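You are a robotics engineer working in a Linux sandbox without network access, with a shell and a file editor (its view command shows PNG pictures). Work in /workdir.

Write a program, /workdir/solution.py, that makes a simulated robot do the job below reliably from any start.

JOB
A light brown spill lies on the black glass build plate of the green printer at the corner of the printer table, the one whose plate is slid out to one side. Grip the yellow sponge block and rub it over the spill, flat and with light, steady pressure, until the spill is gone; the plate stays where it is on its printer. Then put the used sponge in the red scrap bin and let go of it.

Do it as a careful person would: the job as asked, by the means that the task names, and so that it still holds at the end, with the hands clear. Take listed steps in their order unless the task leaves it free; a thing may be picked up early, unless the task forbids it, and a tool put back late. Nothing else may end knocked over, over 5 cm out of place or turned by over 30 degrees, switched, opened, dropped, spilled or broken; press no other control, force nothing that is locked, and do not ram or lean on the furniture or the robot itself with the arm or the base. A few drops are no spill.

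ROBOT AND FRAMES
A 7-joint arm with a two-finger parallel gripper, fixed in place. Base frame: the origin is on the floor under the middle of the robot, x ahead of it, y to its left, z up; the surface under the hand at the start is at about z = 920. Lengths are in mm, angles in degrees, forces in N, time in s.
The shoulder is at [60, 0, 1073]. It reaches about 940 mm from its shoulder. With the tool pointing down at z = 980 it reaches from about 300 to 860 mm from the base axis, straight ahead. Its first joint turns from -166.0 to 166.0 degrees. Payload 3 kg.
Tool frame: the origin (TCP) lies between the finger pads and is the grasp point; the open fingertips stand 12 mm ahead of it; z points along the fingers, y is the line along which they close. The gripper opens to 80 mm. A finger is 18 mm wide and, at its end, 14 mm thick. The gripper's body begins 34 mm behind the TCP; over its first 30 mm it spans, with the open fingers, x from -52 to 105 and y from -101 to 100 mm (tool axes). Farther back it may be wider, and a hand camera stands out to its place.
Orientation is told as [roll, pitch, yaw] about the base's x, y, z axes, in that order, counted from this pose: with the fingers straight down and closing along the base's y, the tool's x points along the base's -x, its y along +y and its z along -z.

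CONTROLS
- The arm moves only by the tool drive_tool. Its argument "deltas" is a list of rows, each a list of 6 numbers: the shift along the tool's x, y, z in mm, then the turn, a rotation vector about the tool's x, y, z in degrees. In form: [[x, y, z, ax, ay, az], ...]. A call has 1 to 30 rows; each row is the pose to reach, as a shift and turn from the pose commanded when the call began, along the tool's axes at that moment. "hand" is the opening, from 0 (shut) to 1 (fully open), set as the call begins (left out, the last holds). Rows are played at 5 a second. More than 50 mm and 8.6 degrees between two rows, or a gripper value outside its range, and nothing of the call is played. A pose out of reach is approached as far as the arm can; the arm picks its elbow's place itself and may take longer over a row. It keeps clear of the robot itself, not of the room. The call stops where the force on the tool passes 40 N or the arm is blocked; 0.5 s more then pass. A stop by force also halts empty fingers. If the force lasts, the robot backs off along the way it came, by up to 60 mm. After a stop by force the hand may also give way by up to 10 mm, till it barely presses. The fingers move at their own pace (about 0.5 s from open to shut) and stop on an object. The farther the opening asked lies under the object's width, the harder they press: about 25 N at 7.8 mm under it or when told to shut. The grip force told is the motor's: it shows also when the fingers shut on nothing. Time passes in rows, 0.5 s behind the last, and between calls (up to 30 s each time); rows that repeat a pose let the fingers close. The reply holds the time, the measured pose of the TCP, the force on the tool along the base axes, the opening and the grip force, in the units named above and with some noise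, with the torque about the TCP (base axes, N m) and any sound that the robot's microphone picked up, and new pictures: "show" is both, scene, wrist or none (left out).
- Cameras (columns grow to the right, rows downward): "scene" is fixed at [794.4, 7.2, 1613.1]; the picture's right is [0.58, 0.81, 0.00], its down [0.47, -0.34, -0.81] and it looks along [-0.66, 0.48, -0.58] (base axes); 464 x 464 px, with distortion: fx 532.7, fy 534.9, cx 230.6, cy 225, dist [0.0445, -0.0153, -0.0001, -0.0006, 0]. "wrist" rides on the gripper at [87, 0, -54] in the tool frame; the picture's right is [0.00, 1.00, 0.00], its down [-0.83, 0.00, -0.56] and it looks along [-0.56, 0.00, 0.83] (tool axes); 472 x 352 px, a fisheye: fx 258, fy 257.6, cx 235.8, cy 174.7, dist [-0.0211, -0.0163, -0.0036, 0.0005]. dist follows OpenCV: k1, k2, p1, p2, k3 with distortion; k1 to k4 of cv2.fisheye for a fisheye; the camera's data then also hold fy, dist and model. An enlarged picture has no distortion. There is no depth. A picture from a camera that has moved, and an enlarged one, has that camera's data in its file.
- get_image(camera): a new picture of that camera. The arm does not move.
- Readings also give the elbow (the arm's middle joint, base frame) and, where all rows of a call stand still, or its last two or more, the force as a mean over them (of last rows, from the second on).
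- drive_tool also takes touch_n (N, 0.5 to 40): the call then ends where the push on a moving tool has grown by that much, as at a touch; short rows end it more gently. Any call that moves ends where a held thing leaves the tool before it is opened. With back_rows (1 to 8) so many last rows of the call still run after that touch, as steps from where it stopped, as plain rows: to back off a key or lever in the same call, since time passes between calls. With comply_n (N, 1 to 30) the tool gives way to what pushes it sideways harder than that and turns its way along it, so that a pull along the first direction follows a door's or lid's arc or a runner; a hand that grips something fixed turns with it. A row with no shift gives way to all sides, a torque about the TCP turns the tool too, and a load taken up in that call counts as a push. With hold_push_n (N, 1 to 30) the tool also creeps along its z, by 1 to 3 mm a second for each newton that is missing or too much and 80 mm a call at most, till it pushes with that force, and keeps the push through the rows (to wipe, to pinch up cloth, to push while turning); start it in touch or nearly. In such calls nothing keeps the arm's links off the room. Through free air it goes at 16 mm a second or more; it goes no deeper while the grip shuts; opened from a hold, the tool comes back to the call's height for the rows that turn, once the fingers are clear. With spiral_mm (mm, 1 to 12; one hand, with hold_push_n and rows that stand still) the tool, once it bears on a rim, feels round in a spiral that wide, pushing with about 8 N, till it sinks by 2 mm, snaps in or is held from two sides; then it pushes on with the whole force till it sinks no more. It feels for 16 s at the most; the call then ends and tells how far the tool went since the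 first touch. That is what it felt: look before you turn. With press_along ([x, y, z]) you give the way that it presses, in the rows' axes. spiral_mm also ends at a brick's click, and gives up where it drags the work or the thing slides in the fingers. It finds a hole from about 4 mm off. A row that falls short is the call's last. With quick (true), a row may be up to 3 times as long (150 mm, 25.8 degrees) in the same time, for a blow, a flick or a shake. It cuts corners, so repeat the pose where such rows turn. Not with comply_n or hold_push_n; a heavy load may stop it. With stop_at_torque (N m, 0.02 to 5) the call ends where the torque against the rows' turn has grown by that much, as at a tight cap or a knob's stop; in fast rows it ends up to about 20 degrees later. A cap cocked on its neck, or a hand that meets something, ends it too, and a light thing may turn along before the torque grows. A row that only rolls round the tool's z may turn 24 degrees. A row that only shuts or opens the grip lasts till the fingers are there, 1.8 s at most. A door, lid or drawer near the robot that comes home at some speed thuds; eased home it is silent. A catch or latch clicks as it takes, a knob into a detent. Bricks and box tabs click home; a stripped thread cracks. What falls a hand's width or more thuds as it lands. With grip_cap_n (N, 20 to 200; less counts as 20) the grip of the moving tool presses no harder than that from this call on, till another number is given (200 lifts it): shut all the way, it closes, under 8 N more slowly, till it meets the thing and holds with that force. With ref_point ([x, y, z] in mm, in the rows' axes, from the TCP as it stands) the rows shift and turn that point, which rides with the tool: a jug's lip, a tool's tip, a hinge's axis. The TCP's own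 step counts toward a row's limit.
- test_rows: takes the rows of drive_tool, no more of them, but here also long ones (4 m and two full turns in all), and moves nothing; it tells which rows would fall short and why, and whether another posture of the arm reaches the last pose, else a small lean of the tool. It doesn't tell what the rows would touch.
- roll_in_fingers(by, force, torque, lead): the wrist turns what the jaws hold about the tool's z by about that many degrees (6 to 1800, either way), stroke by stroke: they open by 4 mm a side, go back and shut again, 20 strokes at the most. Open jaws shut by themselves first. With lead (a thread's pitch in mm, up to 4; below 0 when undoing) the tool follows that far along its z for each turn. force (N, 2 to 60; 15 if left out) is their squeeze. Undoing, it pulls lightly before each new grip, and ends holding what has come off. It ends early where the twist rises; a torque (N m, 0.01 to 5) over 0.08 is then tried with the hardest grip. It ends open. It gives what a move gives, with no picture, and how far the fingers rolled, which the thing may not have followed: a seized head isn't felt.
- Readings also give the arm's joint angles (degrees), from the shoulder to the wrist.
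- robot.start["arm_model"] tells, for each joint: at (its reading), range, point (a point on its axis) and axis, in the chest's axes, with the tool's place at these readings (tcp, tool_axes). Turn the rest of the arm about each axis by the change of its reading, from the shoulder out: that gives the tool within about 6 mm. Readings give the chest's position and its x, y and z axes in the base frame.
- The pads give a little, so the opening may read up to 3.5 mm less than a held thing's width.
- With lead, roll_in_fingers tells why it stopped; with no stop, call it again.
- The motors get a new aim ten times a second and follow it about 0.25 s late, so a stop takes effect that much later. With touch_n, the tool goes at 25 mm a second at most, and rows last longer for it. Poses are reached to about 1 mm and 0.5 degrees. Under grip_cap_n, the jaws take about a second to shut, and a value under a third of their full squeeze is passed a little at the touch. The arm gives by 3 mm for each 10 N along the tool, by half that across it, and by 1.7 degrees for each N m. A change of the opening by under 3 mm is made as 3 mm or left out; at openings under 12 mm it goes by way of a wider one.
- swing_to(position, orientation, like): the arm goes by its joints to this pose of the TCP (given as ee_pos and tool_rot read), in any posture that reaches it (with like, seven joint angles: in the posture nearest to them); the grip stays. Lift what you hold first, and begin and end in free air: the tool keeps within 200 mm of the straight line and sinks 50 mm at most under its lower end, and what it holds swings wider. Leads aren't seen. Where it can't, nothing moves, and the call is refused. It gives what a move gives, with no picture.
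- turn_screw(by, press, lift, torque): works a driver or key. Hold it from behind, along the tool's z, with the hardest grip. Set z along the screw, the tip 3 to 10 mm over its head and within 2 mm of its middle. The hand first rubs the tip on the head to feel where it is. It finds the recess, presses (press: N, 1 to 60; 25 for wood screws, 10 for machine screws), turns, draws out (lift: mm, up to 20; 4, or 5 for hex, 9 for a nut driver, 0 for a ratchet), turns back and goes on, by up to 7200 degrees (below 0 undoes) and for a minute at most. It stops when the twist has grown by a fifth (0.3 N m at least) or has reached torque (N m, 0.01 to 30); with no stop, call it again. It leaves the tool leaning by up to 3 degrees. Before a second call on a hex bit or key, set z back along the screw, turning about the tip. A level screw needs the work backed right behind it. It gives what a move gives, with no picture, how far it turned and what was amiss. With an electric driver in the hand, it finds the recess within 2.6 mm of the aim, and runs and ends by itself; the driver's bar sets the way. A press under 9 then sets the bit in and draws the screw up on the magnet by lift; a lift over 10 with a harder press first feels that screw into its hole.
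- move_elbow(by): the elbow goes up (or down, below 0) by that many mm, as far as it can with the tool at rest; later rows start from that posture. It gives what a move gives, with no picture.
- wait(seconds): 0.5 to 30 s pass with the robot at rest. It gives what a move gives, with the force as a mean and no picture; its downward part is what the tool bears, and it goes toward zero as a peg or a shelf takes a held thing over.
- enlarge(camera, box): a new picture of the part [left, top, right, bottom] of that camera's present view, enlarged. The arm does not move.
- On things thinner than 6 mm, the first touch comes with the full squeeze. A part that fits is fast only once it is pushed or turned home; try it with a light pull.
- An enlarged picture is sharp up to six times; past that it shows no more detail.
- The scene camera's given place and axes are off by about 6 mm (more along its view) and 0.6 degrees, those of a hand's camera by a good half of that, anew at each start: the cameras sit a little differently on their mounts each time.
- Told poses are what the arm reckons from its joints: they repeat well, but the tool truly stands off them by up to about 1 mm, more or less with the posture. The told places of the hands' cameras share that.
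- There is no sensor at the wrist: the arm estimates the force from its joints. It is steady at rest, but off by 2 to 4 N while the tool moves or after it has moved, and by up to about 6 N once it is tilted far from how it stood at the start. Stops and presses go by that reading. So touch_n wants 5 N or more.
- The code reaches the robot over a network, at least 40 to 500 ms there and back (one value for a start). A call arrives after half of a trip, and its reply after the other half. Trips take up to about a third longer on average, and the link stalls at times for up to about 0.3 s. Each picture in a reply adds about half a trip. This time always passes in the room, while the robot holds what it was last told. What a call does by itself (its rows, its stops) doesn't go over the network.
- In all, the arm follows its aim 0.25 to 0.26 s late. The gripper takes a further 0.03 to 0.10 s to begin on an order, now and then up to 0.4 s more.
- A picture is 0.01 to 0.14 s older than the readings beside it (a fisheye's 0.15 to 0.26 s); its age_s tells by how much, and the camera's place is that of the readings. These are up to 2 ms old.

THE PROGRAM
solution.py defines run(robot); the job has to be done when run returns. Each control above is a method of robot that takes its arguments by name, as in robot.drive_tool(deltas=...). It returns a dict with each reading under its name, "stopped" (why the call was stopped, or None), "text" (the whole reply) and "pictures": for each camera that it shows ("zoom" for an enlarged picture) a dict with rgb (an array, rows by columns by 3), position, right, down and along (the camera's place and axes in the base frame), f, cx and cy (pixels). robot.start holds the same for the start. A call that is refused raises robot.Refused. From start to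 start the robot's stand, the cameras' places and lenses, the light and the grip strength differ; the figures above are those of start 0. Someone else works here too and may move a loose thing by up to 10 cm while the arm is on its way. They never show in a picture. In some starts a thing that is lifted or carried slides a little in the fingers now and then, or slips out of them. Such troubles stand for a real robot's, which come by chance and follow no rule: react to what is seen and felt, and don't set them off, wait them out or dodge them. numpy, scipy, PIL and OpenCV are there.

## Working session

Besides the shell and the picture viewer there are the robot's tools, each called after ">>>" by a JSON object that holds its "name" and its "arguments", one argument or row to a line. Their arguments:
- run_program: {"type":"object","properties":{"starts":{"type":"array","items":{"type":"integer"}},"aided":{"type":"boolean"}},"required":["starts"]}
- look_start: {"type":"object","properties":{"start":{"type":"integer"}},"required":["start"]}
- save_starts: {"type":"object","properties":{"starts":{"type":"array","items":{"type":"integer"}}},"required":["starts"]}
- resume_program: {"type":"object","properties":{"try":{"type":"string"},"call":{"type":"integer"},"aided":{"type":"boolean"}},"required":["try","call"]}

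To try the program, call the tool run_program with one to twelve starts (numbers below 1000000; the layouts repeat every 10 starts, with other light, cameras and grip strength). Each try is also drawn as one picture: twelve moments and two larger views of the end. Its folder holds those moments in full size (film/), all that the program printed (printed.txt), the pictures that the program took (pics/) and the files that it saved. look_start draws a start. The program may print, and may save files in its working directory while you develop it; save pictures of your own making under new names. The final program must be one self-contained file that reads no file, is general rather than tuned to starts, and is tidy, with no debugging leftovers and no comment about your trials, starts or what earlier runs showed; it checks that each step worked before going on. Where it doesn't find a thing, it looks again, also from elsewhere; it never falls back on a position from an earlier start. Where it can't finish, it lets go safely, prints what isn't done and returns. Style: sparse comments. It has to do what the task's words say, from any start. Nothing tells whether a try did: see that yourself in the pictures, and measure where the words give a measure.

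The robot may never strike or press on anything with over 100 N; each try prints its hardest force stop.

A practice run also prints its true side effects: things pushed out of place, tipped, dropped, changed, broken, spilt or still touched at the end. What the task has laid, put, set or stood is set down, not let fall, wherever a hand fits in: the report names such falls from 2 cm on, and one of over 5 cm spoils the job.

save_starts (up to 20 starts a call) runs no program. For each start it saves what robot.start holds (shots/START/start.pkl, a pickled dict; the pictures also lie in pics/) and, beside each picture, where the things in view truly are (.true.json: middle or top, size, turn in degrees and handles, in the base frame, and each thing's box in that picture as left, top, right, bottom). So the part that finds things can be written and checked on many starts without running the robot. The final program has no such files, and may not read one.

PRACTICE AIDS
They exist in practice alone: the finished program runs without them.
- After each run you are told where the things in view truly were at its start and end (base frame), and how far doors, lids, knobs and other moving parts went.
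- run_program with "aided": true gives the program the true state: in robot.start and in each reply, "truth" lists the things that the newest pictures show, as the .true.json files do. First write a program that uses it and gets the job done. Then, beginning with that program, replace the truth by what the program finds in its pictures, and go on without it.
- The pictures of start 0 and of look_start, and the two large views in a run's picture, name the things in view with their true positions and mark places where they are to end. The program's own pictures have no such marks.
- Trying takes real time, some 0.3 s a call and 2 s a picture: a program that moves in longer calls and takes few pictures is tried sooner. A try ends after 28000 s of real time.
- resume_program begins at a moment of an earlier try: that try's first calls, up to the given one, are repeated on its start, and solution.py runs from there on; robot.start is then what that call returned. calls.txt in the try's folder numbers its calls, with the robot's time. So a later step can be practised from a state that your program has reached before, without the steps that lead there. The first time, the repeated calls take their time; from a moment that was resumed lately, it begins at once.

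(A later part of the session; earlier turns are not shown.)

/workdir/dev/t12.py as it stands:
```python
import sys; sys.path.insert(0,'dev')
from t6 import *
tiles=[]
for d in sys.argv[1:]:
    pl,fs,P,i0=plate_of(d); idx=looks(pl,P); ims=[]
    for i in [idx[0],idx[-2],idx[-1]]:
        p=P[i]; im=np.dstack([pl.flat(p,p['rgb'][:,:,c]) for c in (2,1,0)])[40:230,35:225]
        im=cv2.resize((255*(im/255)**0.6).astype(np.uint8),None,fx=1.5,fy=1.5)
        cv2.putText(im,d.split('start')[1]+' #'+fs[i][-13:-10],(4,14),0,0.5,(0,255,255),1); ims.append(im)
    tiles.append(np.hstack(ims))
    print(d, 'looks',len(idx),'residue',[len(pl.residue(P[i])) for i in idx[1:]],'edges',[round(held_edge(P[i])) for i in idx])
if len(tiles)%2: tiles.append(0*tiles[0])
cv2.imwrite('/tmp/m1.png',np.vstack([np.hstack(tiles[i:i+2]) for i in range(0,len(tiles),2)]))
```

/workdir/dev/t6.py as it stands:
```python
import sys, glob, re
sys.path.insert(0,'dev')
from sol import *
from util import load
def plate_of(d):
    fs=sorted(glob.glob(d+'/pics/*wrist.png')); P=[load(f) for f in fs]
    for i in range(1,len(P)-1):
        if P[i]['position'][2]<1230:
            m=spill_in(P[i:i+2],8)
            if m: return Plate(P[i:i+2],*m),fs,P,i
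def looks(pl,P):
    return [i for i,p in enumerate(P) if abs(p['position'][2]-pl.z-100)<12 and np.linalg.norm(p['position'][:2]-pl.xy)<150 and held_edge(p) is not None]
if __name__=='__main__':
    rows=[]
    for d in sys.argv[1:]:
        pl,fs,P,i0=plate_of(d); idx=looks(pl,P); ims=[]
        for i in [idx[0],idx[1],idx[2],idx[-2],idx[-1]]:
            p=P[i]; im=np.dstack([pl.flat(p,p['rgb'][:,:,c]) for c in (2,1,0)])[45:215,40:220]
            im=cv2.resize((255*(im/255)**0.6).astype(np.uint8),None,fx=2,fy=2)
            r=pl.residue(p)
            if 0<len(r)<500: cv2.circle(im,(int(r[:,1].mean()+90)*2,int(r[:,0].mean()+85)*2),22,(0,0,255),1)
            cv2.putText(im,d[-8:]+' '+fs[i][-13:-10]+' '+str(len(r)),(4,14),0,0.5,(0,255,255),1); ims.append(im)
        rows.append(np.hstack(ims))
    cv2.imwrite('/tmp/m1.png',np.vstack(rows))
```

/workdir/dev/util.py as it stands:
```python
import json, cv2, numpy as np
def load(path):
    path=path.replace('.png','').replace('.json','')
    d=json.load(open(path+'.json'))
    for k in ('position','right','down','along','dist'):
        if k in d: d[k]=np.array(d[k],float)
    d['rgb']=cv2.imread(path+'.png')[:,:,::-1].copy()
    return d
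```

>>> {"name": "run_program", "arguments": {
  "starts": [2460,3571,4682,5793,6804,7915,8026,9137,10248,11359,402211,888884]
}}

```text
start 2460: the program ran to its end; ended at 195 s after 109 calls; force stops 0; side effects: none; picture: runs/034_start2460/film.png
truly, at the start (base frame, mm): sponge middle [60.0, 890.0, 934.0]; scrap bin top [100.0, 460.0, 924.0], turned 0.0 degrees; curved visor middle [-133.0, 628.0, 1010.0], turned -4.0 degrees; curved visor middle [-308.0, 648.0, 1010.0], turned 3.0 degrees; headband middle [-130.0, 669.0, 926.0], turned -4.0 degrees; scrap bin middle [100.0, 460.0, 955.0], turned 0.0 degrees; filament tangle middle [101.0, 455.0, 931.0], turned 47.0 degrees; microfibre cloth middle [92.0, 703.0, 921.0], its own corners [[-1.0, 593.0, 921.0], [196.0, 608.0, 921.0], [182.0, 806.0, 921.0], [-15.0, 791.0, 921.0]], 100% lying open; bed glue dauber middle [-70.0, 850.0, 972.0], turned 0.0 degrees; glue dish middle [-70.0, 850.0, 926.0], turned 0.0 degrees
truly, at the end (base frame, mm): sponge middle [100.0, 475.0, 953.0]; scrap bin top [100.0, 460.0, 924.0], turned 0.0 degrees; scrap bin middle [100.0, 460.0, 955.0], turned 0.0 degrees; filament tangle middle [102.0, 456.0, 931.0], turned 46.0 degrees; curved visor middle [-133.0, 628.0, 1010.0], turned -4.0 degrees; microfibre cloth middle [92.0, 703.0, 921.0], its own corners [[-1.0, 593.0, 921.0], [196.0, 608.0, 921.0], [182.0, 806.0, 921.0], [-15.0, 791.0, 921.0]], 100% lying open; headband middle [-130.0, 669.0, 926.0], turned -4.0 degrees; memory stick middle [497.0, 547.0, 977.0], turned -125.0 degrees; bed glue dauber middle [-70.0, 850.0, 972.0], turned 0.0 degrees
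truly, parts that move: printer one feed wheel turns from 0 (shut) to 360 (open) degrees: -0 at the start, -0 to -0 on the way, -0 at the end; printer one idler lever turns from 0 (shut) to 50 (open) degrees: -0 at the start, -0 to -0 on the way, -0 at the end; printer one bed slides from 0 (shut) to 75 (open) mm: 75 at the start, 75 to 75 on the way, 75 at the end; printer one arm slides from 0 (shut) to 62 (open) mm: -0 at the start, -0 to -0 on the way, -0 at the end; printer one lift carriage slides from 0 (shut) to 40 (open) mm: 40 at the start, 40 to 40 on the way, 40 at the end; printer one print button slides from 0 (shut) to 3 (open) mm: -0 at the start, -0 to -0 on the way, -0 at the end; printer one home button slides from 0 (shut) to 3 (open) mm: -0 at the start, -0 to -0 on the way, -0 at the end; printer one heat button slides from 0 (shut) to 3 (open) mm: -0 at the start, -0 to -0 on the way, -0 at the end
The spill is wiped up.
The sponge is in the scrap bin.

start 3571: the program ran to its end; ended at 165 s after 83 calls; force stops 0; side effects: none; picture: runs/034_start3571/film.png
truly, at the start (base frame, mm): sponge middle [160.0, 840.0, 934.0]; scrap bin top [200.0, 410.0, 924.0], turned 0.0 degrees; curved visor middle [-33.0, 578.0, 1010.0], turned -4.0 degrees; curved visor middle [-208.0, 598.0, 1010.0], turned 3.0 degrees; headband middle [-30.0, 619.0, 926.0], turned -4.0 degrees; scrap bin middle [200.0, 410.0, 955.0], turned 0.0 degrees; filament tangle middle [201.0, 405.0, 931.0], turned 47.0 degrees; headband middle [-385.0, 619.0, 926.0], turned -6.0 degrees; microfibre cloth middle [192.0, 653.0, 921.0], its own corners [[99.0, 543.0, 921.0], [296.0, 558.0, 921.0], [282.0, 756.0, 921.0], [85.0, 741.0, 921.0]], 100%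 lying open
truly, at the end (base frame, mm): sponge middle [201.0, 418.0, 953.0]; scrap bin top [200.0, 410.0, 924.0], turned 0.0 degrees; scrap bin middle [200.0, 410.0, 955.0], turned 0.0 degrees; filament tangle middle [201.0, 406.0, 931.0], turned 46.0 degrees; curved visor middle [-33.0, 578.0, 1010.0], turned -4.0 degrees; microfibre cloth middle [192.0, 653.0, 921.0], its own corners [[99.0, 543.0, 921.0], [296.0, 558.0, 921.0], [282.0, 756.0, 921.0], [85.0, 741.0, 921.0]], 100% lying open; headband middle [-30.0, 619.0, 926.0], turned -4.0 degrees; memory stick middle [597.0, 497.0, 977.0], turned -125.0 degrees; bed glue dauber middle [30.0, 800.0, 972.0], turned 0.0 degrees
truly, parts that move: printer one feed wheel turns from 0 (shut) to 360 (open) degrees: -0 at the start, -0 to -0 on the way, -0 at the end; printer one idler lever turns from 0 (shut) to 50 (open) degrees: -0 at the start, -0 to -0 on the way, -0 at the end; printer one arm slides from 0 (shut) to 62 (open) mm: -0 at the start, -0 to -0 on the way, -0 at the end; printer one bed slides from 0 (shut) to 75 (open) mm: 75 at the start, 75 to 75 on the way, 75 at the end; printer one lift carriage slides from 0 (shut) to 40 (open) mm: 40 at the start, 40 to 40 on the way, 40 at the end; printer one print button slides from 0 (shut) to 3 (open) mm: -0 at the start, -0 to -0 on the way, -0 at the end; printer one home button slides from 0 (shut) to 3 (open) mm: -0 at the start, -0 to -0 on the way, -0 at the end; printer one heat button slides from 0 (shut) to 3 (open) mm: -0 at the start, -0 to -0 on the way, -0 at the end
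The spill is wiped up.
The sponge is in the scrap bin.

start 4682: the program ran to its end; ended at 200 s after 93 calls; force stops 0; side effects: none; picture: runs/034_start4682/film.png
truly, at the start (base frame, mm): sponge middle [110.0, 840.0, 934.0]; scrap bin top [150.0, 410.0, 924.0], turned 0.0 degrees; scrap bin middle [150.0, 410.0, 955.0], turned 0.0 degrees; filament tangle middle [151.0, 405.0, 931.0], turned 47.0 degrees; microfibre cloth middle [142.0, 653.0, 921.0], its own corners [[49.0, 543.0, 921.0], [246.0, 558.0, 921.0], [232.0, 756.0, 921.0], [35.0, 741.0, 921.0]], 100% lying open; memory stick middle [547.0, 497.0, 977.0], turned -125.0 degrees; curved visor middle [-83.0, 578.0, 1010.0], turned -4.0 degrees; headband middle [-80.0, 619.0, 926.0], turned -4.0 degrees; printer one home button middle [594.0, 548.0, 960.0], slid to -0.0 (shut 0.0, open 3.0); printer one feed wheel middle [656.0, 480.0, 1108.0], turned to -0.0 degrees (shut 0.0, open 360.0); printer one heat button middle [610.0, 571.0, 960.0], slid to -0.0 (shut 0.0, open 3.0); printer one idler lever middle [674.0, 482.0, 1130.0], turned to -0.0 degrees (shut 0.0, open 50.0); bed glue dauber middle [-20.0, 800.0, 972.0], turned 0.0 degrees; glass build plate middle [636.0, 402.0, 988.0], turned -125.0 degrees
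truly, at the end (base frame, mm): sponge middle [155.0, 428.0, 953.0]; scrap bin top [150.0, 410.0, 924.0], turned 0.0 degrees; scrap bin middle [150.0, 410.0, 955.0], turned 0.0 degrees; filament tangle middle [151.0, 406.0, 931.0], turned 46.0 degrees; curved visor middle [-83.0, 578.0, 1010.0], turned -4.0 degrees; microfibre cloth middle [142.0, 653.0, 921.0], its own corners [[49.0, 543.0, 921.0], [246.0, 558.0, 921.0], [232.0, 756.0, 921.0], [35.0, 741.0, 921.0]], 100% lying open; headband middle [-80.0, 619.0, 926.0], turned -4.0 degrees; memory stick middle [547.0, 497.0, 977.0], turned -125.0 degrees; bed glue dauber middle [-20.0, 800.0, 972.0], turned 0.0 degrees
truly, parts that move: printer one home button slides from 0 (shut) to 3 (open) mm: -0 at the start, -0 to -0 on the way, -0 at the end; printer one feed wheel turns from 0 (shut) to 360 (open) degrees: -0 at the start, -0 to -0 on the way, -0 at the end; printer one heat button slides from 0 (shut) to 3 (open) mm: -0 at the start, -0 to -0 on the way, -0 at the end; printer one idler lever turns from 0 (shut) to 50 (open) degrees: -0 at the start, -0 to -0 on the way, -0 at the end; printer one arm slides from 0 (shut) to 62 (open) mm: -0 at the start, -0 to -0 on the way, -0 at the end; printer one bed slides from 0 (shut) to 75 (open) mm: 75 at the start, 75 to 75 on the way, 75 at the end; printer one lift carriage slides from 0 (shut) to 40 (open) mm: 40 at the start, 40 to 40 on the way, 40 at the end; printer one print button slides from 0 (shut) to 3 (open) mm: -0 at the start, -0 to -0 on the way, -0 at the end
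The spill is wiped up.
The sponge is in the scrap bin.

start 5793: the program ran to its end; ended at 208 s after 107 calls; force stops 0; side effects: none; picture: runs/034_start5793/film.png
truly, at the start (base frame, mm): sponge middle [60.0, 890.0, 934.0]; scrap bin top [100.0, 460.0, 924.0], turned 0.0 degrees; scrap bin middle [100.0, 460.0, 955.0], turned 0.0 degrees; filament tangle middle [101.0, 455.0, 931.0], turned 47.0 degrees; glass build plate middle [586.0, 452.0, 988.0], turned -125.0 degrees; printer one feed wheel middle [606.0, 530.0, 1108.0], turned to -0.0 degrees (shut 0.0, open 360.0); memory stick middle [497.0, 547.0, 977.0], turned -125.0 degrees; printer one bed middle [586.0, 452.0, 981.0], slid to 75.0 (shut 0.0, open 75.0); printer one idler lever middle [624.0, 532.0, 1130.0], turned to -0.0 degrees (shut 0.0, open 50.0); filament spool middle [725.0, 379.0, 1280.0], turned 145.0 degrees; printer one arm middle [716.0, 406.0, 1105.0], slid to -0.0 (shut 0.0, open 62.0); printer one print button middle [528.0, 575.0, 960.0], slid to -0.0 (shut 0.0, open 3.0)
truly, at the end (base frame, mm): sponge middle [103.0, 472.0, 953.0]; scrap bin top [100.0, 460.0, 924.0], turned 0.0 degrees; scrap bin middle [100.0, 460.0, 955.0], turned 0.0 degrees; filament tangle middle [102.0, 456.0, 931.0], turned 46.0 degrees; curved visor middle [-133.0, 628.0, 1010.0], turned -4.0 degrees; microfibre cloth middle [92.0, 703.0, 921.0], its own corners [[-1.0, 593.0, 921.0], [196.0, 608.0, 921.0], [182.0, 806.0, 921.0], [-15.0, 791.0, 921.0]], 100% lying open; headband middle [-130.0, 669.0, 926.0], turned -4.0 degrees; memory stick middle [497.0, 547.0, 977.0], turned -125.0 degrees; bed glue dauber middle [-70.0, 850.0, 972.0], turned 0.0 degrees
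truly, parts that move: printer one feed wheel turns from 0 (shut) to 360 (open) degrees: -0 at the start, -0 to -0 on the way, -0 at the end; printer one bed slides from 0 (shut) to 75 (open) mm: 75 at the start, 75 to 75 on the way, 75 at the end; printer one idler lever turns from 0 (shut) to 50 (open) degrees: -0 at the start, -0 to -0 on the way, -0 at the end; printer one arm slides from 0 (shut) to 62 (open) mm: -0 at the start, -0 to -0 on the way, -0 at the end; printer one print button slides from 0 (shut) to 3 (open) mm: -0 at the start, -0 to -0 on the way, -0 at the end; printer one lift carriage slides from 0 (shut) to 40 (open) mm: 40 at the start, 40 to 40 on the way, 40 at the end; printer one home button slides from 0 (shut) to 3 (open) mm: -0 at the start, -0 to -0 on the way, -0 at the end; printer one heat button slides from 0 (shut) to 3 (open) mm: -0 at the start, -0 to -0 on the way, -0 at the end
The spill is wiped up.
The sponge is in the scrap bin.

start 6804: the program ran to its end; ended at 164 s after 83 calls; force stops 0; side effects: none; picture: runs/034_start6804/film.png
truly, at the start (base frame, mm): sponge middle [160.0, 840.0, 934.0]; scrap bin top [200.0, 410.0, 924.0], turned 0.0 degrees; curved visor middle [-33.0, 578.0, 1010.0], turned -4.0 degrees; curved visor middle [-208.0, 598.0, 1010.0], turned 3.0 degrees; headband middle [-30.0, 619.0, 926.0], turned -4.0 degrees; scrap bin middle [200.0, 410.0, 955.0], turned 0.0 degrees; filament tangle middle [201.0, 405.0, 931.0], turned 47.0 degrees
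truly, at the end (base frame, mm): sponge middle [201.0, 419.0, 953.0]; scrap bin top [200.0, 410.0, 924.0], turned 0.0 degrees; scrap bin middle [200.0, 410.0, 955.0], turned 0.0 degrees; filament tangle middle [201.0, 405.0, 931.0], turned 46.0 degrees; curved visor middle [-33.0, 578.0, 1010.0], turned -4.0 degrees; microfibre cloth middle [192.0, 653.0, 921.0], its own corners [[99.0, 543.0, 921.0], [296.0, 558.0, 921.0], [282.0, 756.0, 921.0], [85.0, 741.0, 921.0]], 100% lying open; headband middle [-30.0, 619.0, 926.0], turned -4.0 degrees; memory stick middle [597.0, 497.0, 977.0], turned -125.0 degrees; bed glue dauber middle [30.0, 800.0, 972.0], turned 0.0 degrees
truly, parts that move: printer one feed wheel turns from 0 (shut) to 360 (open) degrees: -0 at the start, -0 to -0 on the way, -0 at the end; printer one idler lever turns from 0 (shut) to 50 (open) degrees: -0 at the start, -0 to -0 on the way, -0 at the end; printer one arm slides from 0 (shut) to 62 (open) mm: -0 at the start, -0 to -0 on the way, -0 at the end; printer one bed slides from 0 (shut) to 75 (open) mm: 75 at the start, 75 to 75 on the way, 75 at the end; printer one lift carriage slides from 0 (shut) to 40 (open) mm: 40 at the start, 40 to 40 on the way, 40 at the end; printer one print button slides from 0 (shut) to 3 (open) mm: -0 at the start, -0 to -0 on the way, -0 at the end; printer one home button slides from 0 (shut) to 3 (open) mm: -0 at the start, -0 to -0 on the way, -0 at the end; printer one heat button slides from 0 (shut) to 3 (open) mm: -0 at the start, -0 to -0 on the way, -0 at the end
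The spill is wiped up.
The sponge is in the scrap bin.

start 7915: the program ran to its end; ended at 146 s after 80 calls; force stops 0; side effects: none; picture: runs/034_start7915/film.png
truly, at the start (base frame, mm): sponge middle [110.0, 840.0, 934.0]; scrap bin top [150.0, 410.0, 924.0], turned 0.0 degrees; scrap bin middle [150.0, 410.0, 955.0], turned 0.0 degrees; filament tangle middle [151.0, 405.0, 931.0], turned 47.0 degrees; curved visor middle [-83.0, 578.0, 1010.0], turned -4.0 degrees; microfibre cloth middle [142.0, 653.0, 921.0], its own corners [[49.0, 543.0, 921.0], [246.0, 558.0, 921.0], [232.0, 756.0, 921.0], [35.0, 741.0, 921.0]], 100% lying open; headband middle [-80.0, 619.0, 926.0], turned -4.0 degrees
truly, at the end (base frame, mm): sponge middle [150.0, 419.0, 953.0]; scrap bin top [150.0, 410.0, 924.0], turned 0.0 degrees; scrap bin middle [150.0, 410.0, 955.0], turned 0.0 degrees; filament tangle middle [152.0, 405.0, 931.0], turned 47.0 degrees; curved visor middle [-83.0, 578.0, 1010.0], turned -4.0 degrees; microfibre cloth middle [142.0, 653.0, 921.0], its own corners [[49.0, 543.0, 921.0], [246.0, 558.0, 921.0], [232.0, 756.0, 921.0], [35.0, 741.0, 921.0]], 100% lying open; headband middle [-80.0, 619.0, 926.0], turned -4.0 degrees; memory stick middle [547.0, 497.0, 977.0], turned -125.0 degrees; bed glue dauber middle [-20.0, 800.0, 972.0], turned 0.0 degrees
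truly, parts that move: printer one feed wheel turns from 0 (shut) to 360 (open) degrees: -0 at the start, -0 to -0 on the way, -0 at the end; printer one idler lever turns from 0 (shut) to 50 (open) degrees: -0 at the start, -0 to -0 on the way, -0 at the end; printer one arm slides from 0 (shut) to 62 (open) mm: -0 at the start, -0 to -0 on the way, -0 at the end; printer one bed slides from 0 (shut) to 75 (open) mm: 75 at the start, 75 to 75 on the way, 75 at the end; printer one lift carriage slides from 0 (shut) to 40 (open) mm: 40 at the start, 40 to 40 on the way, 40 at the end; printer one print button slides from 0 (shut) to 3 (open) mm: -0 at the start, -0 to -0 on the way, -0 at the end; printer one home button slides from 0 (shut) to 3 (open) mm: -0 at the start, -0 to -0 on the way, -0 at the end; printer one heat button slides from 0 (shut) to 3 (open) mm: -0 at the start, -0 to -0 on the way, -0 at the end
The spill is wiped up.
The sponge is in the scrap bin.

start 8026: the program ran to its end; ended at 208 s after 109 calls; force stops 0; side effects: none; picture: runs/034_start8026/film.png
truly, at the start (base frame, mm): sponge middle [60.0, 890.0, 934.0]; scrap bin top [100.0, 460.0, 924.0], turned 0.0 degrees; scrap bin middle [100.0, 460.0, 955.0], turned 0.0 degrees; filament tangle middle [101.0, 455.0, 931.0], turned 47.0 degrees; curved visor middle [-133.0, 628.0, 1010.0], turned -4.0 degrees; microfibre cloth middle [92.0, 703.0, 921.0], its own corners [[-1.0, 593.0, 921.0], [196.0, 608.0, 921.0], [182.0, 806.0, 921.0], [-15.0, 791.0, 921.0]], 100% lying open; headband middle [-130.0, 669.0, 926.0], turned -4.0 degrees
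truly, at the end (base frame, mm): sponge middle [104.0, 474.0, 953.0]; scrap bin top [100.0, 460.0, 924.0], turned 0.0 degrees; scrap bin middle [100.0, 460.0, 955.0], turned 0.0 degrees; filament tangle middle [102.0, 456.0, 931.0], turned 46.0 degrees; curved visor middle [-133.0, 628.0, 1010.0], turned -4.0 degrees; microfibre cloth middle [92.0, 703.0, 921.0], its own corners [[-1.0, 593.0, 921.0], [196.0, 608.0, 921.0], [182.0, 806.0, 921.0], [-15.0, 791.0, 921.0]], 100% lying open; headband middle [-130.0, 669.0, 926.0], turned -4.0 degrees; memory stick middle [497.0, 547.0, 977.0], turned -125.0 degrees; bed glue dauber middle [-70.0, 850.0, 972.0], turned 0.0 degrees
truly, parts that move: printer one feed wheel turns from 0 (shut) to 360 (open) degrees: -0 at the start, -0 to -0 on the way, -0 at the end; printer one idler lever turns from 0 (shut) to 50 (open) degrees: -0 at the start, -0 to -0 on the way, -0 at the end; printer one bed slides from 0 (shut) to 75 (open) mm: 75 at the start, 75 to 75 on the way, 75 at the end; printer one arm slides from 0 (shut) to 62 (open) mm: -0 at the start, -0 to -0 on the way, -0 at the end; printer one lift carriage slides from 0 (shut) to 40 (open) mm: 40 at the start, 40 to 40 on the way, 40 at the end; printer one print button slides from 0 (shut) to 3 (open) mm: -0 at the start, -0 to -0 on the way, -0 at the end; printer one home button slides from 0 (shut) to 3 (open) mm: -0 at the start, -0 to -0 on the way, -0 at the end; printer one heat button slides from 0 (shut) to 3 (open) mm: -0 at the start, -0 to -0 on the way, -0 at the end
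The spill is wiped up.
The sponge is in the scrap bin.

start 9137: the program ran to its end; ended at 147 s after 85 calls; force stops 0; side effects: none; picture: runs/034_start9137/film.png
truly, at the start (base frame, mm): sponge middle [160.0, 840.0, 934.0]; scrap bin top [200.0, 410.0, 924.0], turned 0.0 degrees; curved visor middle [-33.0, 578.0, 1010.0], turned -4.0 degrees; headband middle [-30.0, 619.0, 926.0], turned -4.0 degrees; curved visor middle [-208.0, 598.0, 1010.0], turned 3.0 degrees; scrap bin middle [200.0, 410.0, 955.0], turned 0.0 degrees; filament tangle middle [201.0, 405.0, 931.0], turned 47.0 degrees; microfibre cloth middle [192.0, 653.0, 921.0], its own corners [[99.0, 543.0, 921.0], [296.0, 558.0, 921.0], [282.0, 756.0, 921.0], [85.0, 741.0, 921.0]], 100% lying open; bed glue dauber middle [30.0, 800.0, 972.0], turned 0.0 degrees; glue dish middle [30.0, 800.0, 926.0], turned 0.0 degrees
truly, at the end (base frame, mm): sponge middle [203.0, 424.0, 953.0]; scrap bin top [200.0, 410.0, 924.0], turned 0.0 degrees; scrap bin middle [200.0, 410.0, 955.0], turned 0.0 degrees; filament tangle middle [201.0, 405.0, 931.0], turned 46.0 degrees; curved visor middle [-33.0, 578.0, 1010.0], turned -4.0 degrees; microfibre cloth middle [192.0, 653.0, 921.0], its own corners [[99.0, 543.0, 921.0], [296.0, 558.0, 921.0], [282.0, 756.0, 921.0], [85.0, 741.0, 921.0]], 100% lying open; headband middle [-30.0, 619.0, 926.0], turned -4.0 degrees; memory stick middle [597.0, 497.0, 977.0], turned -125.0 degrees; bed glue dauber middle [30.0, 800.0, 972.0], turned 0.0 degrees
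truly, parts that move: printer one feed wheel turns from 0 (shut) to 360 (open) degrees: -0 at the start, -0 to -0 on the way, -0 at the end; printer one idler lever turns from 0 (shut) to 50 (open) degrees: -0 at the start, -0 to -0 on the way, -0 at the end; printer one arm slides from 0 (shut) to 62 (open) mm: -0 at the start, -0 to -0 on the way, -0 at the end; printer one bed slides from 0 (shut) to 75 (open) mm: 75 at the start, 75 to 75 on the way, 75 at the end; printer one lift carriage slides from 0 (shut) to 40 (open) mm: 40 at the start, 40 to 40 on the way, 40 at the end; printer one print button slides from 0 (shut) to 3 (open) mm: -0 at the start, -0 to -0 on the way, -0 at the end; printer one home button slides from 0 (shut) to 3 (open) mm: -0 at the start, -0 to -0 on the way, -0 at the end; printer one heat button slides from 0 (shut) to 3 (open) mm: -0 at the start, -0 to -0 on the way, -0 at the end
The spill is wiped up.
The sponge is in the scrap bin.

start 10248: the program ran to its end; ended at 155 s after 82 calls; force stops 0; side effects: none; picture: runs/034_start10248/film.png
truly, at the start (base frame, mm): sponge middle [110.0, 840.0, 934.0]; scrap bin top [150.0, 410.0, 924.0], turned 0.0 degrees; printer one feed wheel middle [656.0, 480.0, 1108.0], turned to -0.0 degrees (shut 0.0, open 360.0); glass build plate middle [636.0, 402.0, 988.0], turned -125.0 degrees; printer one idler lever middle [674.0, 482.0, 1130.0], turned to -0.0 degrees (shut 0.0, open 50.0); printer one bed middle [636.0, 402.0, 981.0], slid to 75.0 (shut 0.0, open 75.0); memory stick middle [547.0, 497.0, 977.0], turned -125.0 degrees; filament spool middle [775.0, 329.0, 1280.0], turned 145.0 degrees; printer one arm middle [766.0, 356.0, 1105.0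], slid to -0.0 (shut 0.0, open 62.0); printer one lift carriage middle [794.0, 357.0, 1106.0], slid to 40.0 (shut 0.0, open 40.0); printer one print button middle [578.0, 525.0, 960.0], slid to -0.0 (shut 0.0, open 3.0); printer one home button middle [594.0, 548.0, 960.0], slid to -0.0 (shut 0.0, open 3.0); printer one heat button middle [610.0, 571.0, 960.0], slid to -0.0 (shut 0.0, open 3.0); scrap bin middle [150.0, 410.0, 955.0], turned 0.0 degrees; filament tangle middle [151.0, 405.0, 931.0], turned 47.0 degrees
truly, at the end (base frame, mm): sponge middle [152.0, 421.0, 953.0]; scrap bin top [150.0, 410.0, 924.0], turned 0.0 degrees; scrap bin middle [150.0, 410.0, 955.0], turned 0.0 degrees; filament tangle middle [151.0, 406.0, 931.0], turned 46.0 degrees; curved visor middle [-83.0, 578.0, 1010.0], turned -4.0 degrees; microfibre cloth middle [142.0, 653.0, 921.0], its own corners [[49.0, 543.0, 921.0], [246.0, 558.0, 921.0], [232.0, 756.0, 921.0], [35.0, 741.0, 921.0]], 100% lying open; headband middle [-80.0, 619.0, 926.0], turned -4.0 degrees; memory stick middle [547.0, 497.0, 977.0], turned -125.0 degrees; bed glue dauber middle [-20.0, 800.0, 972.0], turned 0.0 degrees
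truly, parts that move: printer one feed wheel turns from 0 (shut) to 360 (open) degrees: -0 at the start, -0 to -0 on the way, -0 at the end; printer one idler lever turns from 0 (shut) to 50 (open) degrees: -0 at the start, -0 to -0 on the way, -0 at the end; printer one bed slides from 0 (shut) to 75 (open) mm: 75 at the start, 75 to 75 on the way, 75 at the end; printer one arm slides from 0 (shut) to 62 (open) mm: -0 at the start, -0 to -0 on the way, -0 at the end; printer one lift carriage slides from 0 (shut) to 40 (open) mm: 40 at the start, 40 to 40 on the way, 40 at the end; printer one print button slides from 0 (shut) to 3 (open) mm: -0 at the start, -0 to -0 on the way, -0 at the end; printer one home button slides from 0 (shut) to 3 (open) mm: -0 at the start, -0 to -0 on the way, -0 at the end; printer one heat button slides from 0 (shut) to 3 (open) mm: -0 at the start, -0 to -0 on the way, -0 at the end
The spill is wiped up.
The sponge is in the scrap bin.

start 11359: the program ran to its end; ended at 211 s after 108 calls; force stops 0; side effects: none; picture: runs/034_start11359/film.png
truly, at the start (base frame, mm): sponge middle [60.0, 890.0, 934.0]; scrap bin top [100.0, 460.0, 924.0], turned 0.0 degrees; glass build plate middle [586.0, 452.0, 988.0], turned -125.0 degrees; printer one bed middle [586.0, 452.0, 981.0], slid to 75.0 (shut 0.0, open 75.0); printer one feed wheel middle [606.0, 530.0, 1108.0], turned to -0.0 degrees (shut 0.0, open 360.0); filament spool middle [725.0, 379.0, 1280.0], turned 145.0 degrees; printer one idler lever middle [624.0, 532.0, 1130.0], turned to -0.0 degrees (shut 0.0, open 50.0); printer one arm middle [716.0, 406.0, 1105.0], slid to -0.0 (shut 0.0, open 62.0); memory stick middle [497.0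, 547.0, 977.0], turned -125.0 degrees; printer one lift carriage middle [744.0, 407.0, 1106.0], slid to 40.0 (shut 0.0, open 40.0); scrap bin middle [100.0, 460.0, 955.0], turned 0.0 degrees; filament tangle middle [101.0, 455.0, 931.0], turned 47.0 degrees
truly, at the end (base frame, mm): sponge middle [100.0, 474.0, 953.0]; scrap bin top [100.0, 460.0, 924.0], turned 0.0 degrees; scrap bin middle [100.0, 460.0, 955.0], turned 0.0 degrees; filament tangle middle [102.0, 457.0, 931.0], turned 46.0 degrees; curved visor middle [-133.0, 628.0, 1010.0], turned -4.0 degrees; microfibre cloth middle [92.0, 703.0, 921.0], its own corners [[-1.0, 593.0, 921.0], [196.0, 608.0, 921.0], [182.0, 806.0, 921.0], [-15.0, 791.0, 921.0]], 100% lying open; headband middle [-130.0, 669.0, 926.0], turned -4.0 degrees; bed glue dauber middle [-70.0, 850.0, 972.0], turned 0.0 degrees; memory stick middle [497.0, 547.0, 977.0], turned -125.0 degrees
truly, parts that move: printer one bed slides from 0 (shut) to 75 (open) mm: 75 at the start, 75 to 75 on the way, 75 at the end; printer one feed wheel turns from 0 (shut) to 360 (open) degrees: -0 at the start, -0 to -0 on the way, -0 at the end; printer one idler lever turns from 0 (shut) to 50 (open) degrees: -0 at the start, -0 to -0 on the way, -0 at the end; printer one arm slides from 0 (shut) to 62 (open) mm: -0 at the start, -0 to -0 on the way, -0 at the end; printer one lift carriage slides from 0 (shut) to 40 (open) mm: 40 at the start, 40 to 40 on the way, 40 at the end; printer one home button slides from 0 (shut) to 3 (open) mm: -0 at the start, -0 to -0 on the way, -0 at the end; printer one heat button slides from 0 (shut) to 3 (open) mm: -0 at the start, -0 to -0 on the way, -0 at the end; printer one power switch turns from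 0 (shut) to 50 (open) degrees: 50 at the start, 50 to 50 on the way, 50 at the end
The spill is wiped up.
The sponge is in the scrap bin.

start 402211: the program ran to its end; ended at 181 s after 92 calls; force stops 0; side effects: none; picture: runs/034_start402211/film.png
truly, at the start (base frame, mm): sponge middle [160.0, 840.0, 934.0]; scrap bin top [200.0, 410.0, 924.0], turned 0.0 degrees; scrap bin middle [200.0, 410.0, 955.0], turned 0.0 degrees; filament tangle middle [201.0, 405.0, 931.0], turned 47.0 degrees; curved visor middle [-33.0, 578.0, 1010.0], turned -4.0 degrees; microfibre cloth middle [192.0, 653.0, 921.0], its own corners [[99.0, 543.0, 921.0], [296.0, 558.0, 921.0], [282.0, 756.0, 921.0], [85.0, 741.0, 921.0]], 100% lying open; memory stick middle [597.0, 497.0, 977.0], turned -125.0 degrees
truly, at the end (base frame, mm): sponge middle [205.0, 431.0, 953.0]; scrap bin top [200.0, 410.0, 924.0], turned 0.0 degrees; scrap bin middle [200.0, 410.0, 955.0], turned 0.0 degrees; filament tangle middle [201.0, 405.0, 931.0], turned 47.0 degrees; curved visor middle [-33.0, 578.0, 1010.0], turned -4.0 degrees; microfibre cloth middle [192.0, 653.0, 921.0], its own corners [[99.0, 543.0, 921.0], [296.0, 558.0, 921.0], [282.0, 756.0, 921.0], [85.0, 741.0, 921.0]], 100% lying open; headband middle [-30.0, 619.0, 926.0], turned -4.0 degrees; memory stick middle [597.0, 497.0, 977.0], turned -125.0 degrees; bed glue dauber middle [30.0, 800.0, 972.0], turned 0.0 degrees
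truly, parts that move: printer one feed wheel turns from 0 (shut) to 360 (open) degrees: -0 at the start, -0 to -0 on the way, -0 at the end; printer one idler lever turns from 0 (shut) to 50 (open) degrees: -0 at the start, -0 to -0 on the way, -0 at the end; printer one arm slides from 0 (shut) to 62 (open) mm: -0 at the start, -0 to -0 on the way, -0 at the end; printer one bed slides from 0 (shut) to 75 (open) mm: 75 at the start, 75 to 75 on the way, 75 at the end; printer one lift carriage slides from 0 (shut) to 40 (open) mm: 40 at the start, 40 to 40 on the way, 40 at the end; printer one print button slides from 0 (shut) to 3 (open) mm: -0 at the start, -0 to -0 on the way, -0 at the end; printer one home button slides from 0 (shut) to 3 (open) mm: -0 at the start, -0 to -0 on the way, -0 at the end; printer one heat button slides from 0 (shut) to 3 (open) mm: -0 at the start, -0 to -0 on the way, -0 at the end
The spill is wiped up.
The sponge is in the scrap bin.

start 888884: the program ran to its end; ended at 143 s after 83 calls; force stops 0; side effects: none; picture: runs/034_start888884/film.png
truly, at the start (base frame, mm): sponge middle [160.0, 840.0, 934.0]; scrap bin top [200.0, 410.0, 924.0], turned 0.0 degrees; glass build plate middle [686.0, 402.0, 988.0], turned -125.0 degrees; printer one bed middle [686.0, 402.0, 981.0], slid to 75.0 (shut 0.0, open 75.0); printer one feed wheel middle [706.0, 480.0, 1108.0], turned to -0.0 degrees (shut 0.0, open 360.0); filament spool middle [825.0, 329.0, 1280.0], turned 145.0 degrees; printer one idler lever middle [724.0, 482.0, 1130.0], turned to -0.0 degrees (shut 0.0, open 50.0); scrap bin middle [200.0, 410.0, 955.0], turned 0.0 degrees; memory stick middle [597.0, 497.0, 977.0], turned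 -125.0 degrees; filament tangle middle [201.0, 405.0, 931.0], turned 47.0 degrees; printer one arm middle [816.0, 356.0, 1105.0], slid to -0.0 (shut 0.0, open 62.0)
truly, at the end (base frame, mm): sponge middle [202.0, 426.0, 953.0]; scrap bin top [200.0, 410.0, 924.0], turned 0.0 degrees; scrap bin middle [200.0, 410.0, 955.0], turned 0.0 degrees; filament tangle middle [202.0, 405.0, 931.0], turned 46.0 degrees; curved visor middle [-33.0, 578.0, 1010.0], turned -4.0 degrees; microfibre cloth middle [192.0, 653.0, 921.0], its own corners [[99.0, 543.0, 921.0], [296.0, 558.0, 921.0], [282.0, 756.0, 921.0], [85.0, 741.0, 921.0]], 100% lying open; headband middle [-30.0, 619.0, 926.0], turned -4.0 degrees; memory stick middle [597.0, 497.0, 977.0], turned -125.0 degrees; bed glue dauber middle [30.0, 800.0, 972.0], turned 0.0 degrees
truly, parts that move: printer one bed slides from 0 (shut) to 75 (open) mm: 75 at the start, 75 to 75 on the way, 75 at the end; printer one feed wheel turns from 0 (shut) to 360 (open) degrees: -0 at the start, -0 to -0 on the way, -0 at the end; printer one idler lever turns from 0 (shut) to 50 (open) degrees: -0 at the start, -0 to -0 on the way, -0 at the end; printer one arm slides from 0 (shut) to 62 (open) mm: -0 at the start, -0 to -0 on the way, -0 at the end; printer one lift carriage slides from 0 (shut) to 40 (open) mm: 40 at the start, 40 to 40 on the way, 40 at the end; printer one print button slides from 0 (shut) to 3 (open) mm: -0 at the start, -0 to -0 on the way, -0 at the end; printer one home button slides from 0 (shut) to 3 (open) mm: -0 at the start, -0 to -0 on the way, -0 at the end; printer one heat button slides from 0 (shut) to 3 (open) mm: -0 at the start, -0 to -0 on the way, -0 at the end
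The spill is wiped up.
The sponge is in the scrap bin.
```

```bash
cd /workdir; sed -i 's/pl.z-100)<12/pl.z-103)<14/' dev/t6.py; python3 dev/t12.py runs/034_start*; cat runs/03[34]_start*/printed.txt | sort | uniq -c; cmp solution.py dev/final_033.py && echo same
```

```text
runs/034_start10248 looks 3 residue [0, 0] edges [211, 212, 211]
runs/034_start11359 looks 3 residue [0, 0] edges [203, 204, 204]
runs/034_start2460 looks 5 residue [15, 15, 0, 0] edges [211, 209, 209, 209, 211]
runs/034_start3571 looks 3 residue [0, 0] edges [202, 203, 202]
runs/034_start402211 looks 5 residue [24, 27, 0, 0] edges [197, 199, 200, 200, 197]
runs/034_start4682 looks 3 residue [0, 0] edges [202, 203, 203]
runs/034_start5793 looks 3 residue [0, 0] edges [215, 217, 216]
runs/034_start6804 looks 3 residue [0, 0] edges [194, 194, 194]
runs/034_start7915 looks 3 residue [0, 0] edges [200, 203, 202]
runs/034_start8026 looks 3 residue [0, 0] edges [204, 205, 205]
runs/034_start888884 looks 3 residue [0, 0] edges [203, 204, 203]
runs/034_start9137 looks 3 residue [0, 0] edges [187, 188, 186]
     24 The spill is wiped up.
     24 The sponge is in the scrap bin.
same
```

View /tmp/m1.png

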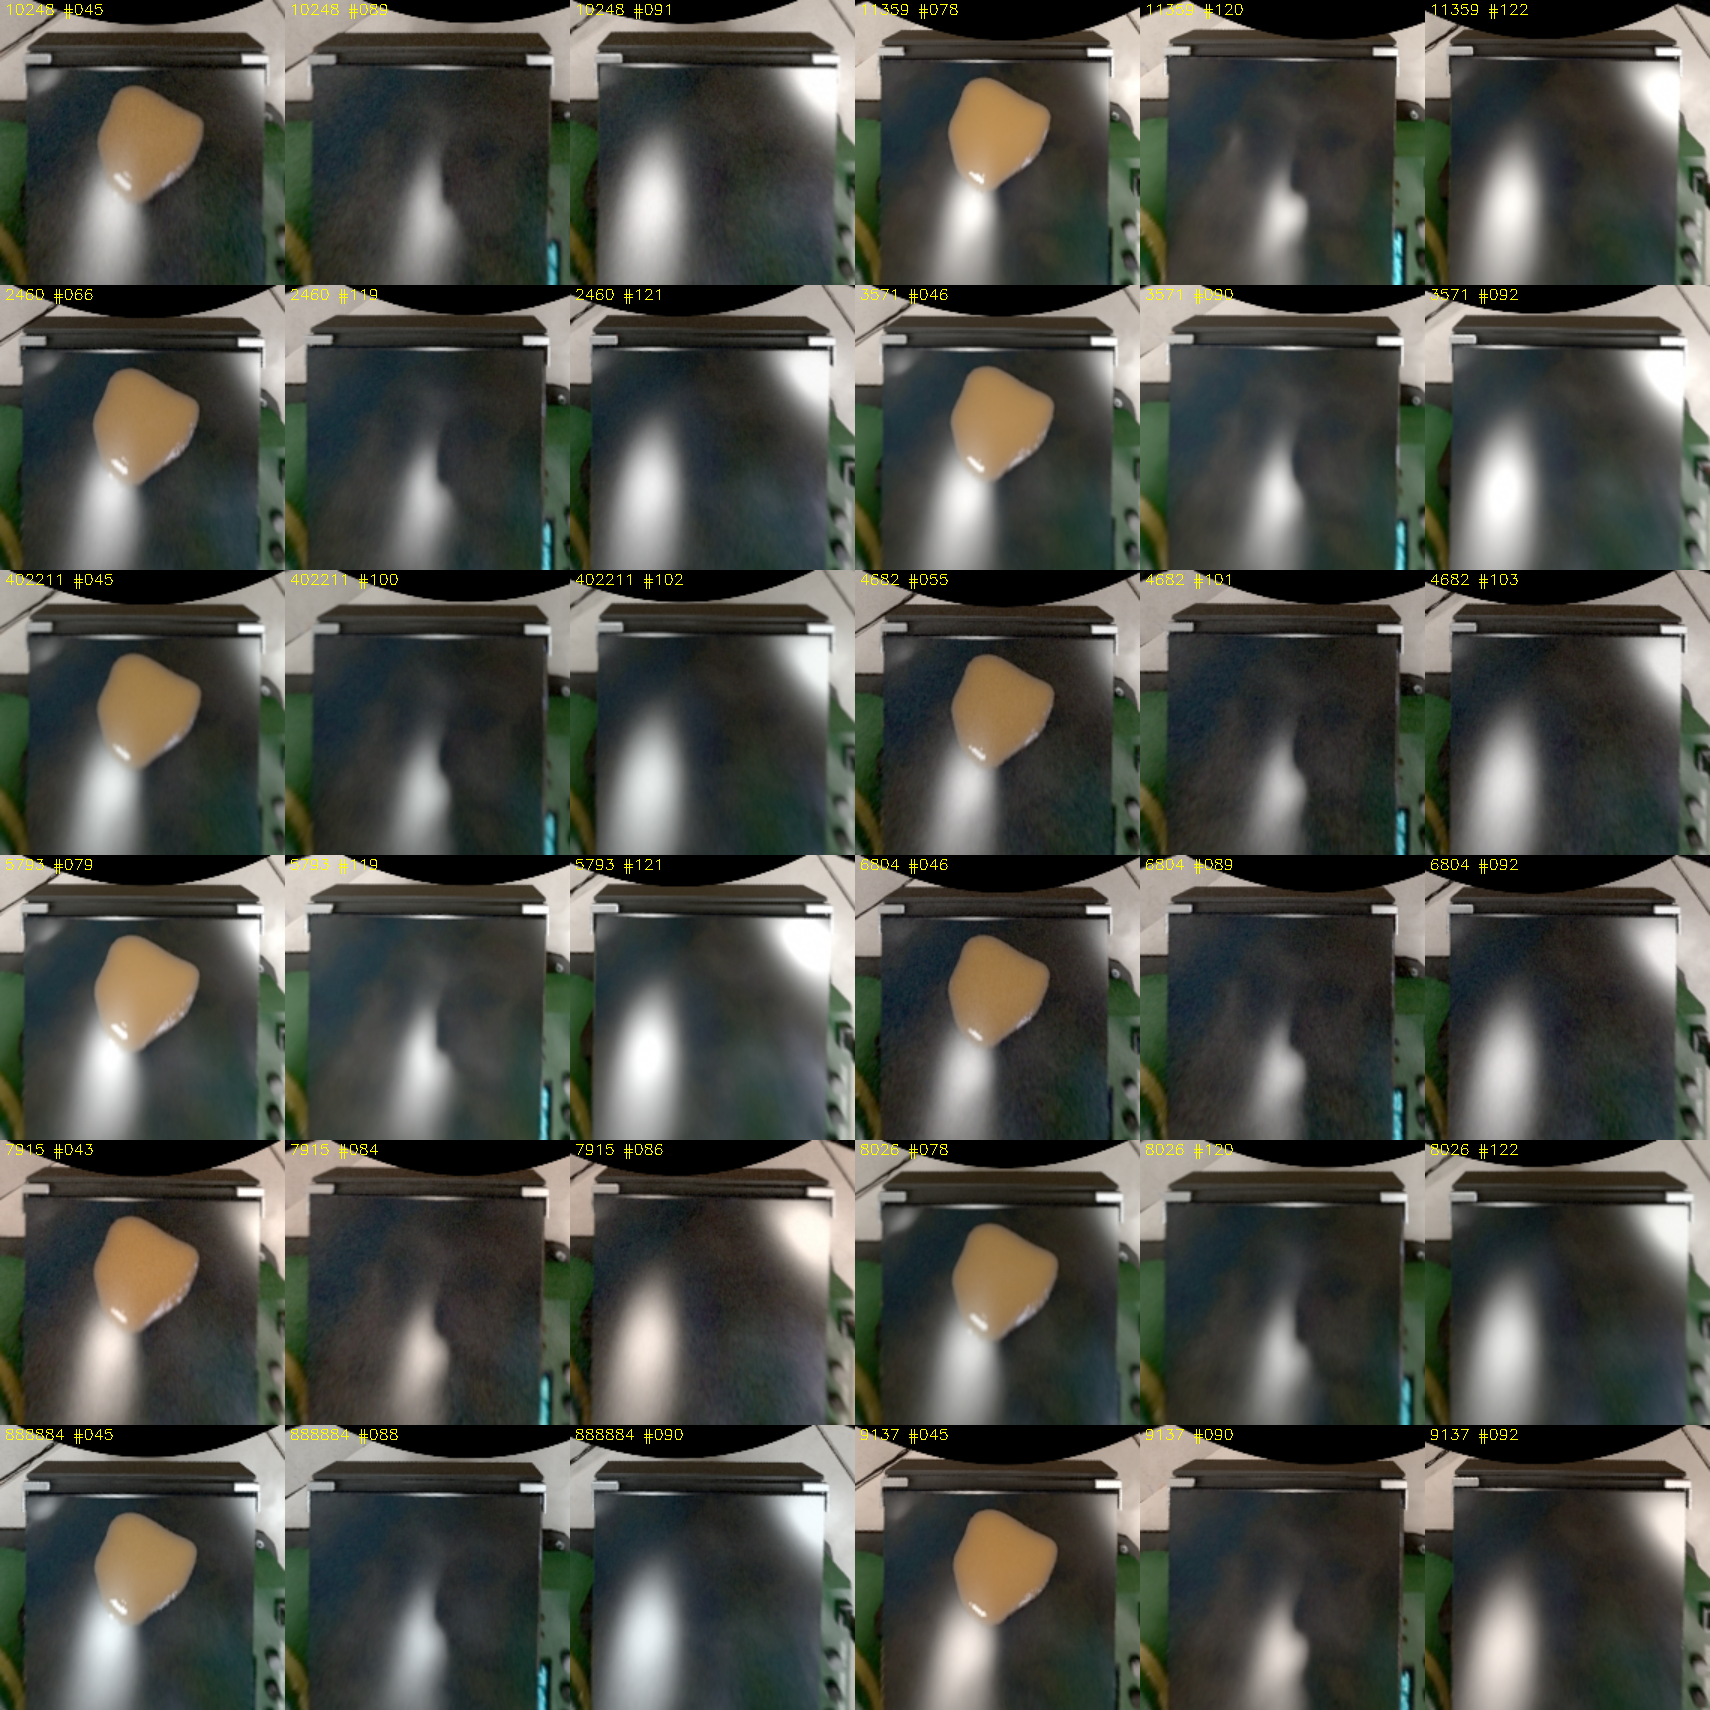

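>>> {"name": "resume_program", "arguments": {
  "try": "032_start46",
  "call": 1
}}

```text
start 46: the program ran to its end; ended at 215 s after 103 calls; force stops 0; side effects: none; picture: runs/035_start46/film.png
truly, at the start (base frame, mm): sponge middle [60.0, 890.0, 934.0]; scrap bin top [100.0, 460.0, 924.0], turned 0.0 degrees; curved visor middle [-133.0, 628.0, 1010.0], turned -4.0 degrees; curved visor middle [-308.0, 648.0, 1010.0], turned 3.0 degrees; scrap bin middle [100.0, 460.0, 955.0], turned 0.0 degrees; filament tangle middle [101.0, 455.0, 931.0], turned 47.0 degrees; headband middle [-130.0, 669.0, 926.0], turned -4.0 degrees
truly, at the end (base frame, mm): sponge middle [102.0, 472.0, 953.0]; scrap bin top [100.0, 460.0, 924.0], turned 0.0 degrees; scrap bin middle [100.0, 460.0, 955.0], turned 0.0 degrees; filament tangle middle [102.0, 456.0, 931.0], turned 46.0 degrees; curved visor middle [-133.0, 628.0, 1010.0], turned -4.0 degrees; microfibre cloth middle [92.0, 703.0, 921.0], its own corners [[-1.0, 593.0, 921.0], [196.0, 608.0, 921.0], [182.0, 806.0, 921.0], [-15.0, 791.0, 921.0]], 100% lying open; headband middle [-130.0, 669.0, 926.0], turned -4.0 degrees; memory stick middle [497.0, 547.0, 977.0], turned -125.0 degrees; bed glue dauber middle [-70.0, 850.0, 972.0], turned 0.0 degrees
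truly, parts that move: printer one feed wheel turns from 0 (shut) to 360 (open) degrees: -0 at the start, -0 to -0 on the way, -0 at the end; printer one idler lever turns from 0 (shut) to 50 (open) degrees: -0 at the start, -0 to -0 on the way, -0 at the end; printer one bed slides from 0 (shut) to 75 (open) mm: 75 at the start, 75 to 75 on the way, 75 at the end; printer one arm slides from 0 (shut) to 62 (open) mm: -0 at the start, -0 to -0 on the way, -0 at the end; printer one lift carriage slides from 0 (shut) to 40 (open) mm: 40 at the start, 40 to 40 on the way, 40 at the end; printer one print button slides from 0 (shut) to 3 (open) mm: -0 at the start, -0 to -0 on the way, -0 at the end; printer one home button slides from 0 (shut) to 3 (open) mm: -0 at the start, -0 to -0 on the way, -0 at the end; printer one heat button slides from 0 (shut) to 3 (open) mm: -0 at the start, -0 to -0 on the way, -0 at the end
The spill is wiped up.
The sponge is in the scrap bin.
```

```bash
cd /workdir; grep -n "  # \|print(" solution.py | cut -c1-150; python3 -m pyflakes solution.py 2>&1 | head -3; grep -c "truth\|open(" solution.py; cmp solution.py dev/final_033.py && echo same
```

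```text
16:ARM_SPAN = 712.0  # from the shoulder to the wrist centre
19:PAD_TIPS = np.array([[9, -44, 8], [9, 44, 8]])  # of the wide open fingers, in the tool frame
20:PALM = 34.0  # from the TCP back to the gripper's body
21:OPEN, SHUT = 70.0, 40.0  # finger openings around and on the sponge; a harder grip would bend it
22:GRIP_HEIGHT = 22.0  # of the TCP over the sponge's underside
23:LEAN = 30.0  # gains reach on the table and keeps the wrist out of the printer's frame
24:SQUASH = 4.6  # of the sponge while rubbing: 3 to 4 N
25:EDGE_GAIN = 3.2  # picture rows that the held sponge's edge moves for each mm of squash
305:        # Only the slid-out end of the plate stands out against the table.
312:        # Where the sponge's middle may go: inside the sides, and no deeper into the printer than the spill calls for.
525:        self.edge = None  # of the held sponge in the wrist picture, as it was gripped
629:                print(f"{trouble}; taking the sponge again")
635:    # Looking
664:            print(f"{trouble}; taking the hand camera's place as told")
704:    # Handling the sponge
732:                print(f"{stop}; looking again")
743:        # A slanting view is surer across than along.
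790:    # Wiping
828:    # Throwing away
876:        print(f"Stopped: {trouble}")
880:            print(f"Could not draw back: {trouble}")
881:    print("The spill is wiped up." if job.wiped else "Not done: the spill is not wiped up.")
882:    print("The sponge is in the scrap bin." if job.binned else "Not done: the sponge is not in the scrap bin.")
python3.13: No module named pyflakes
0
same
```

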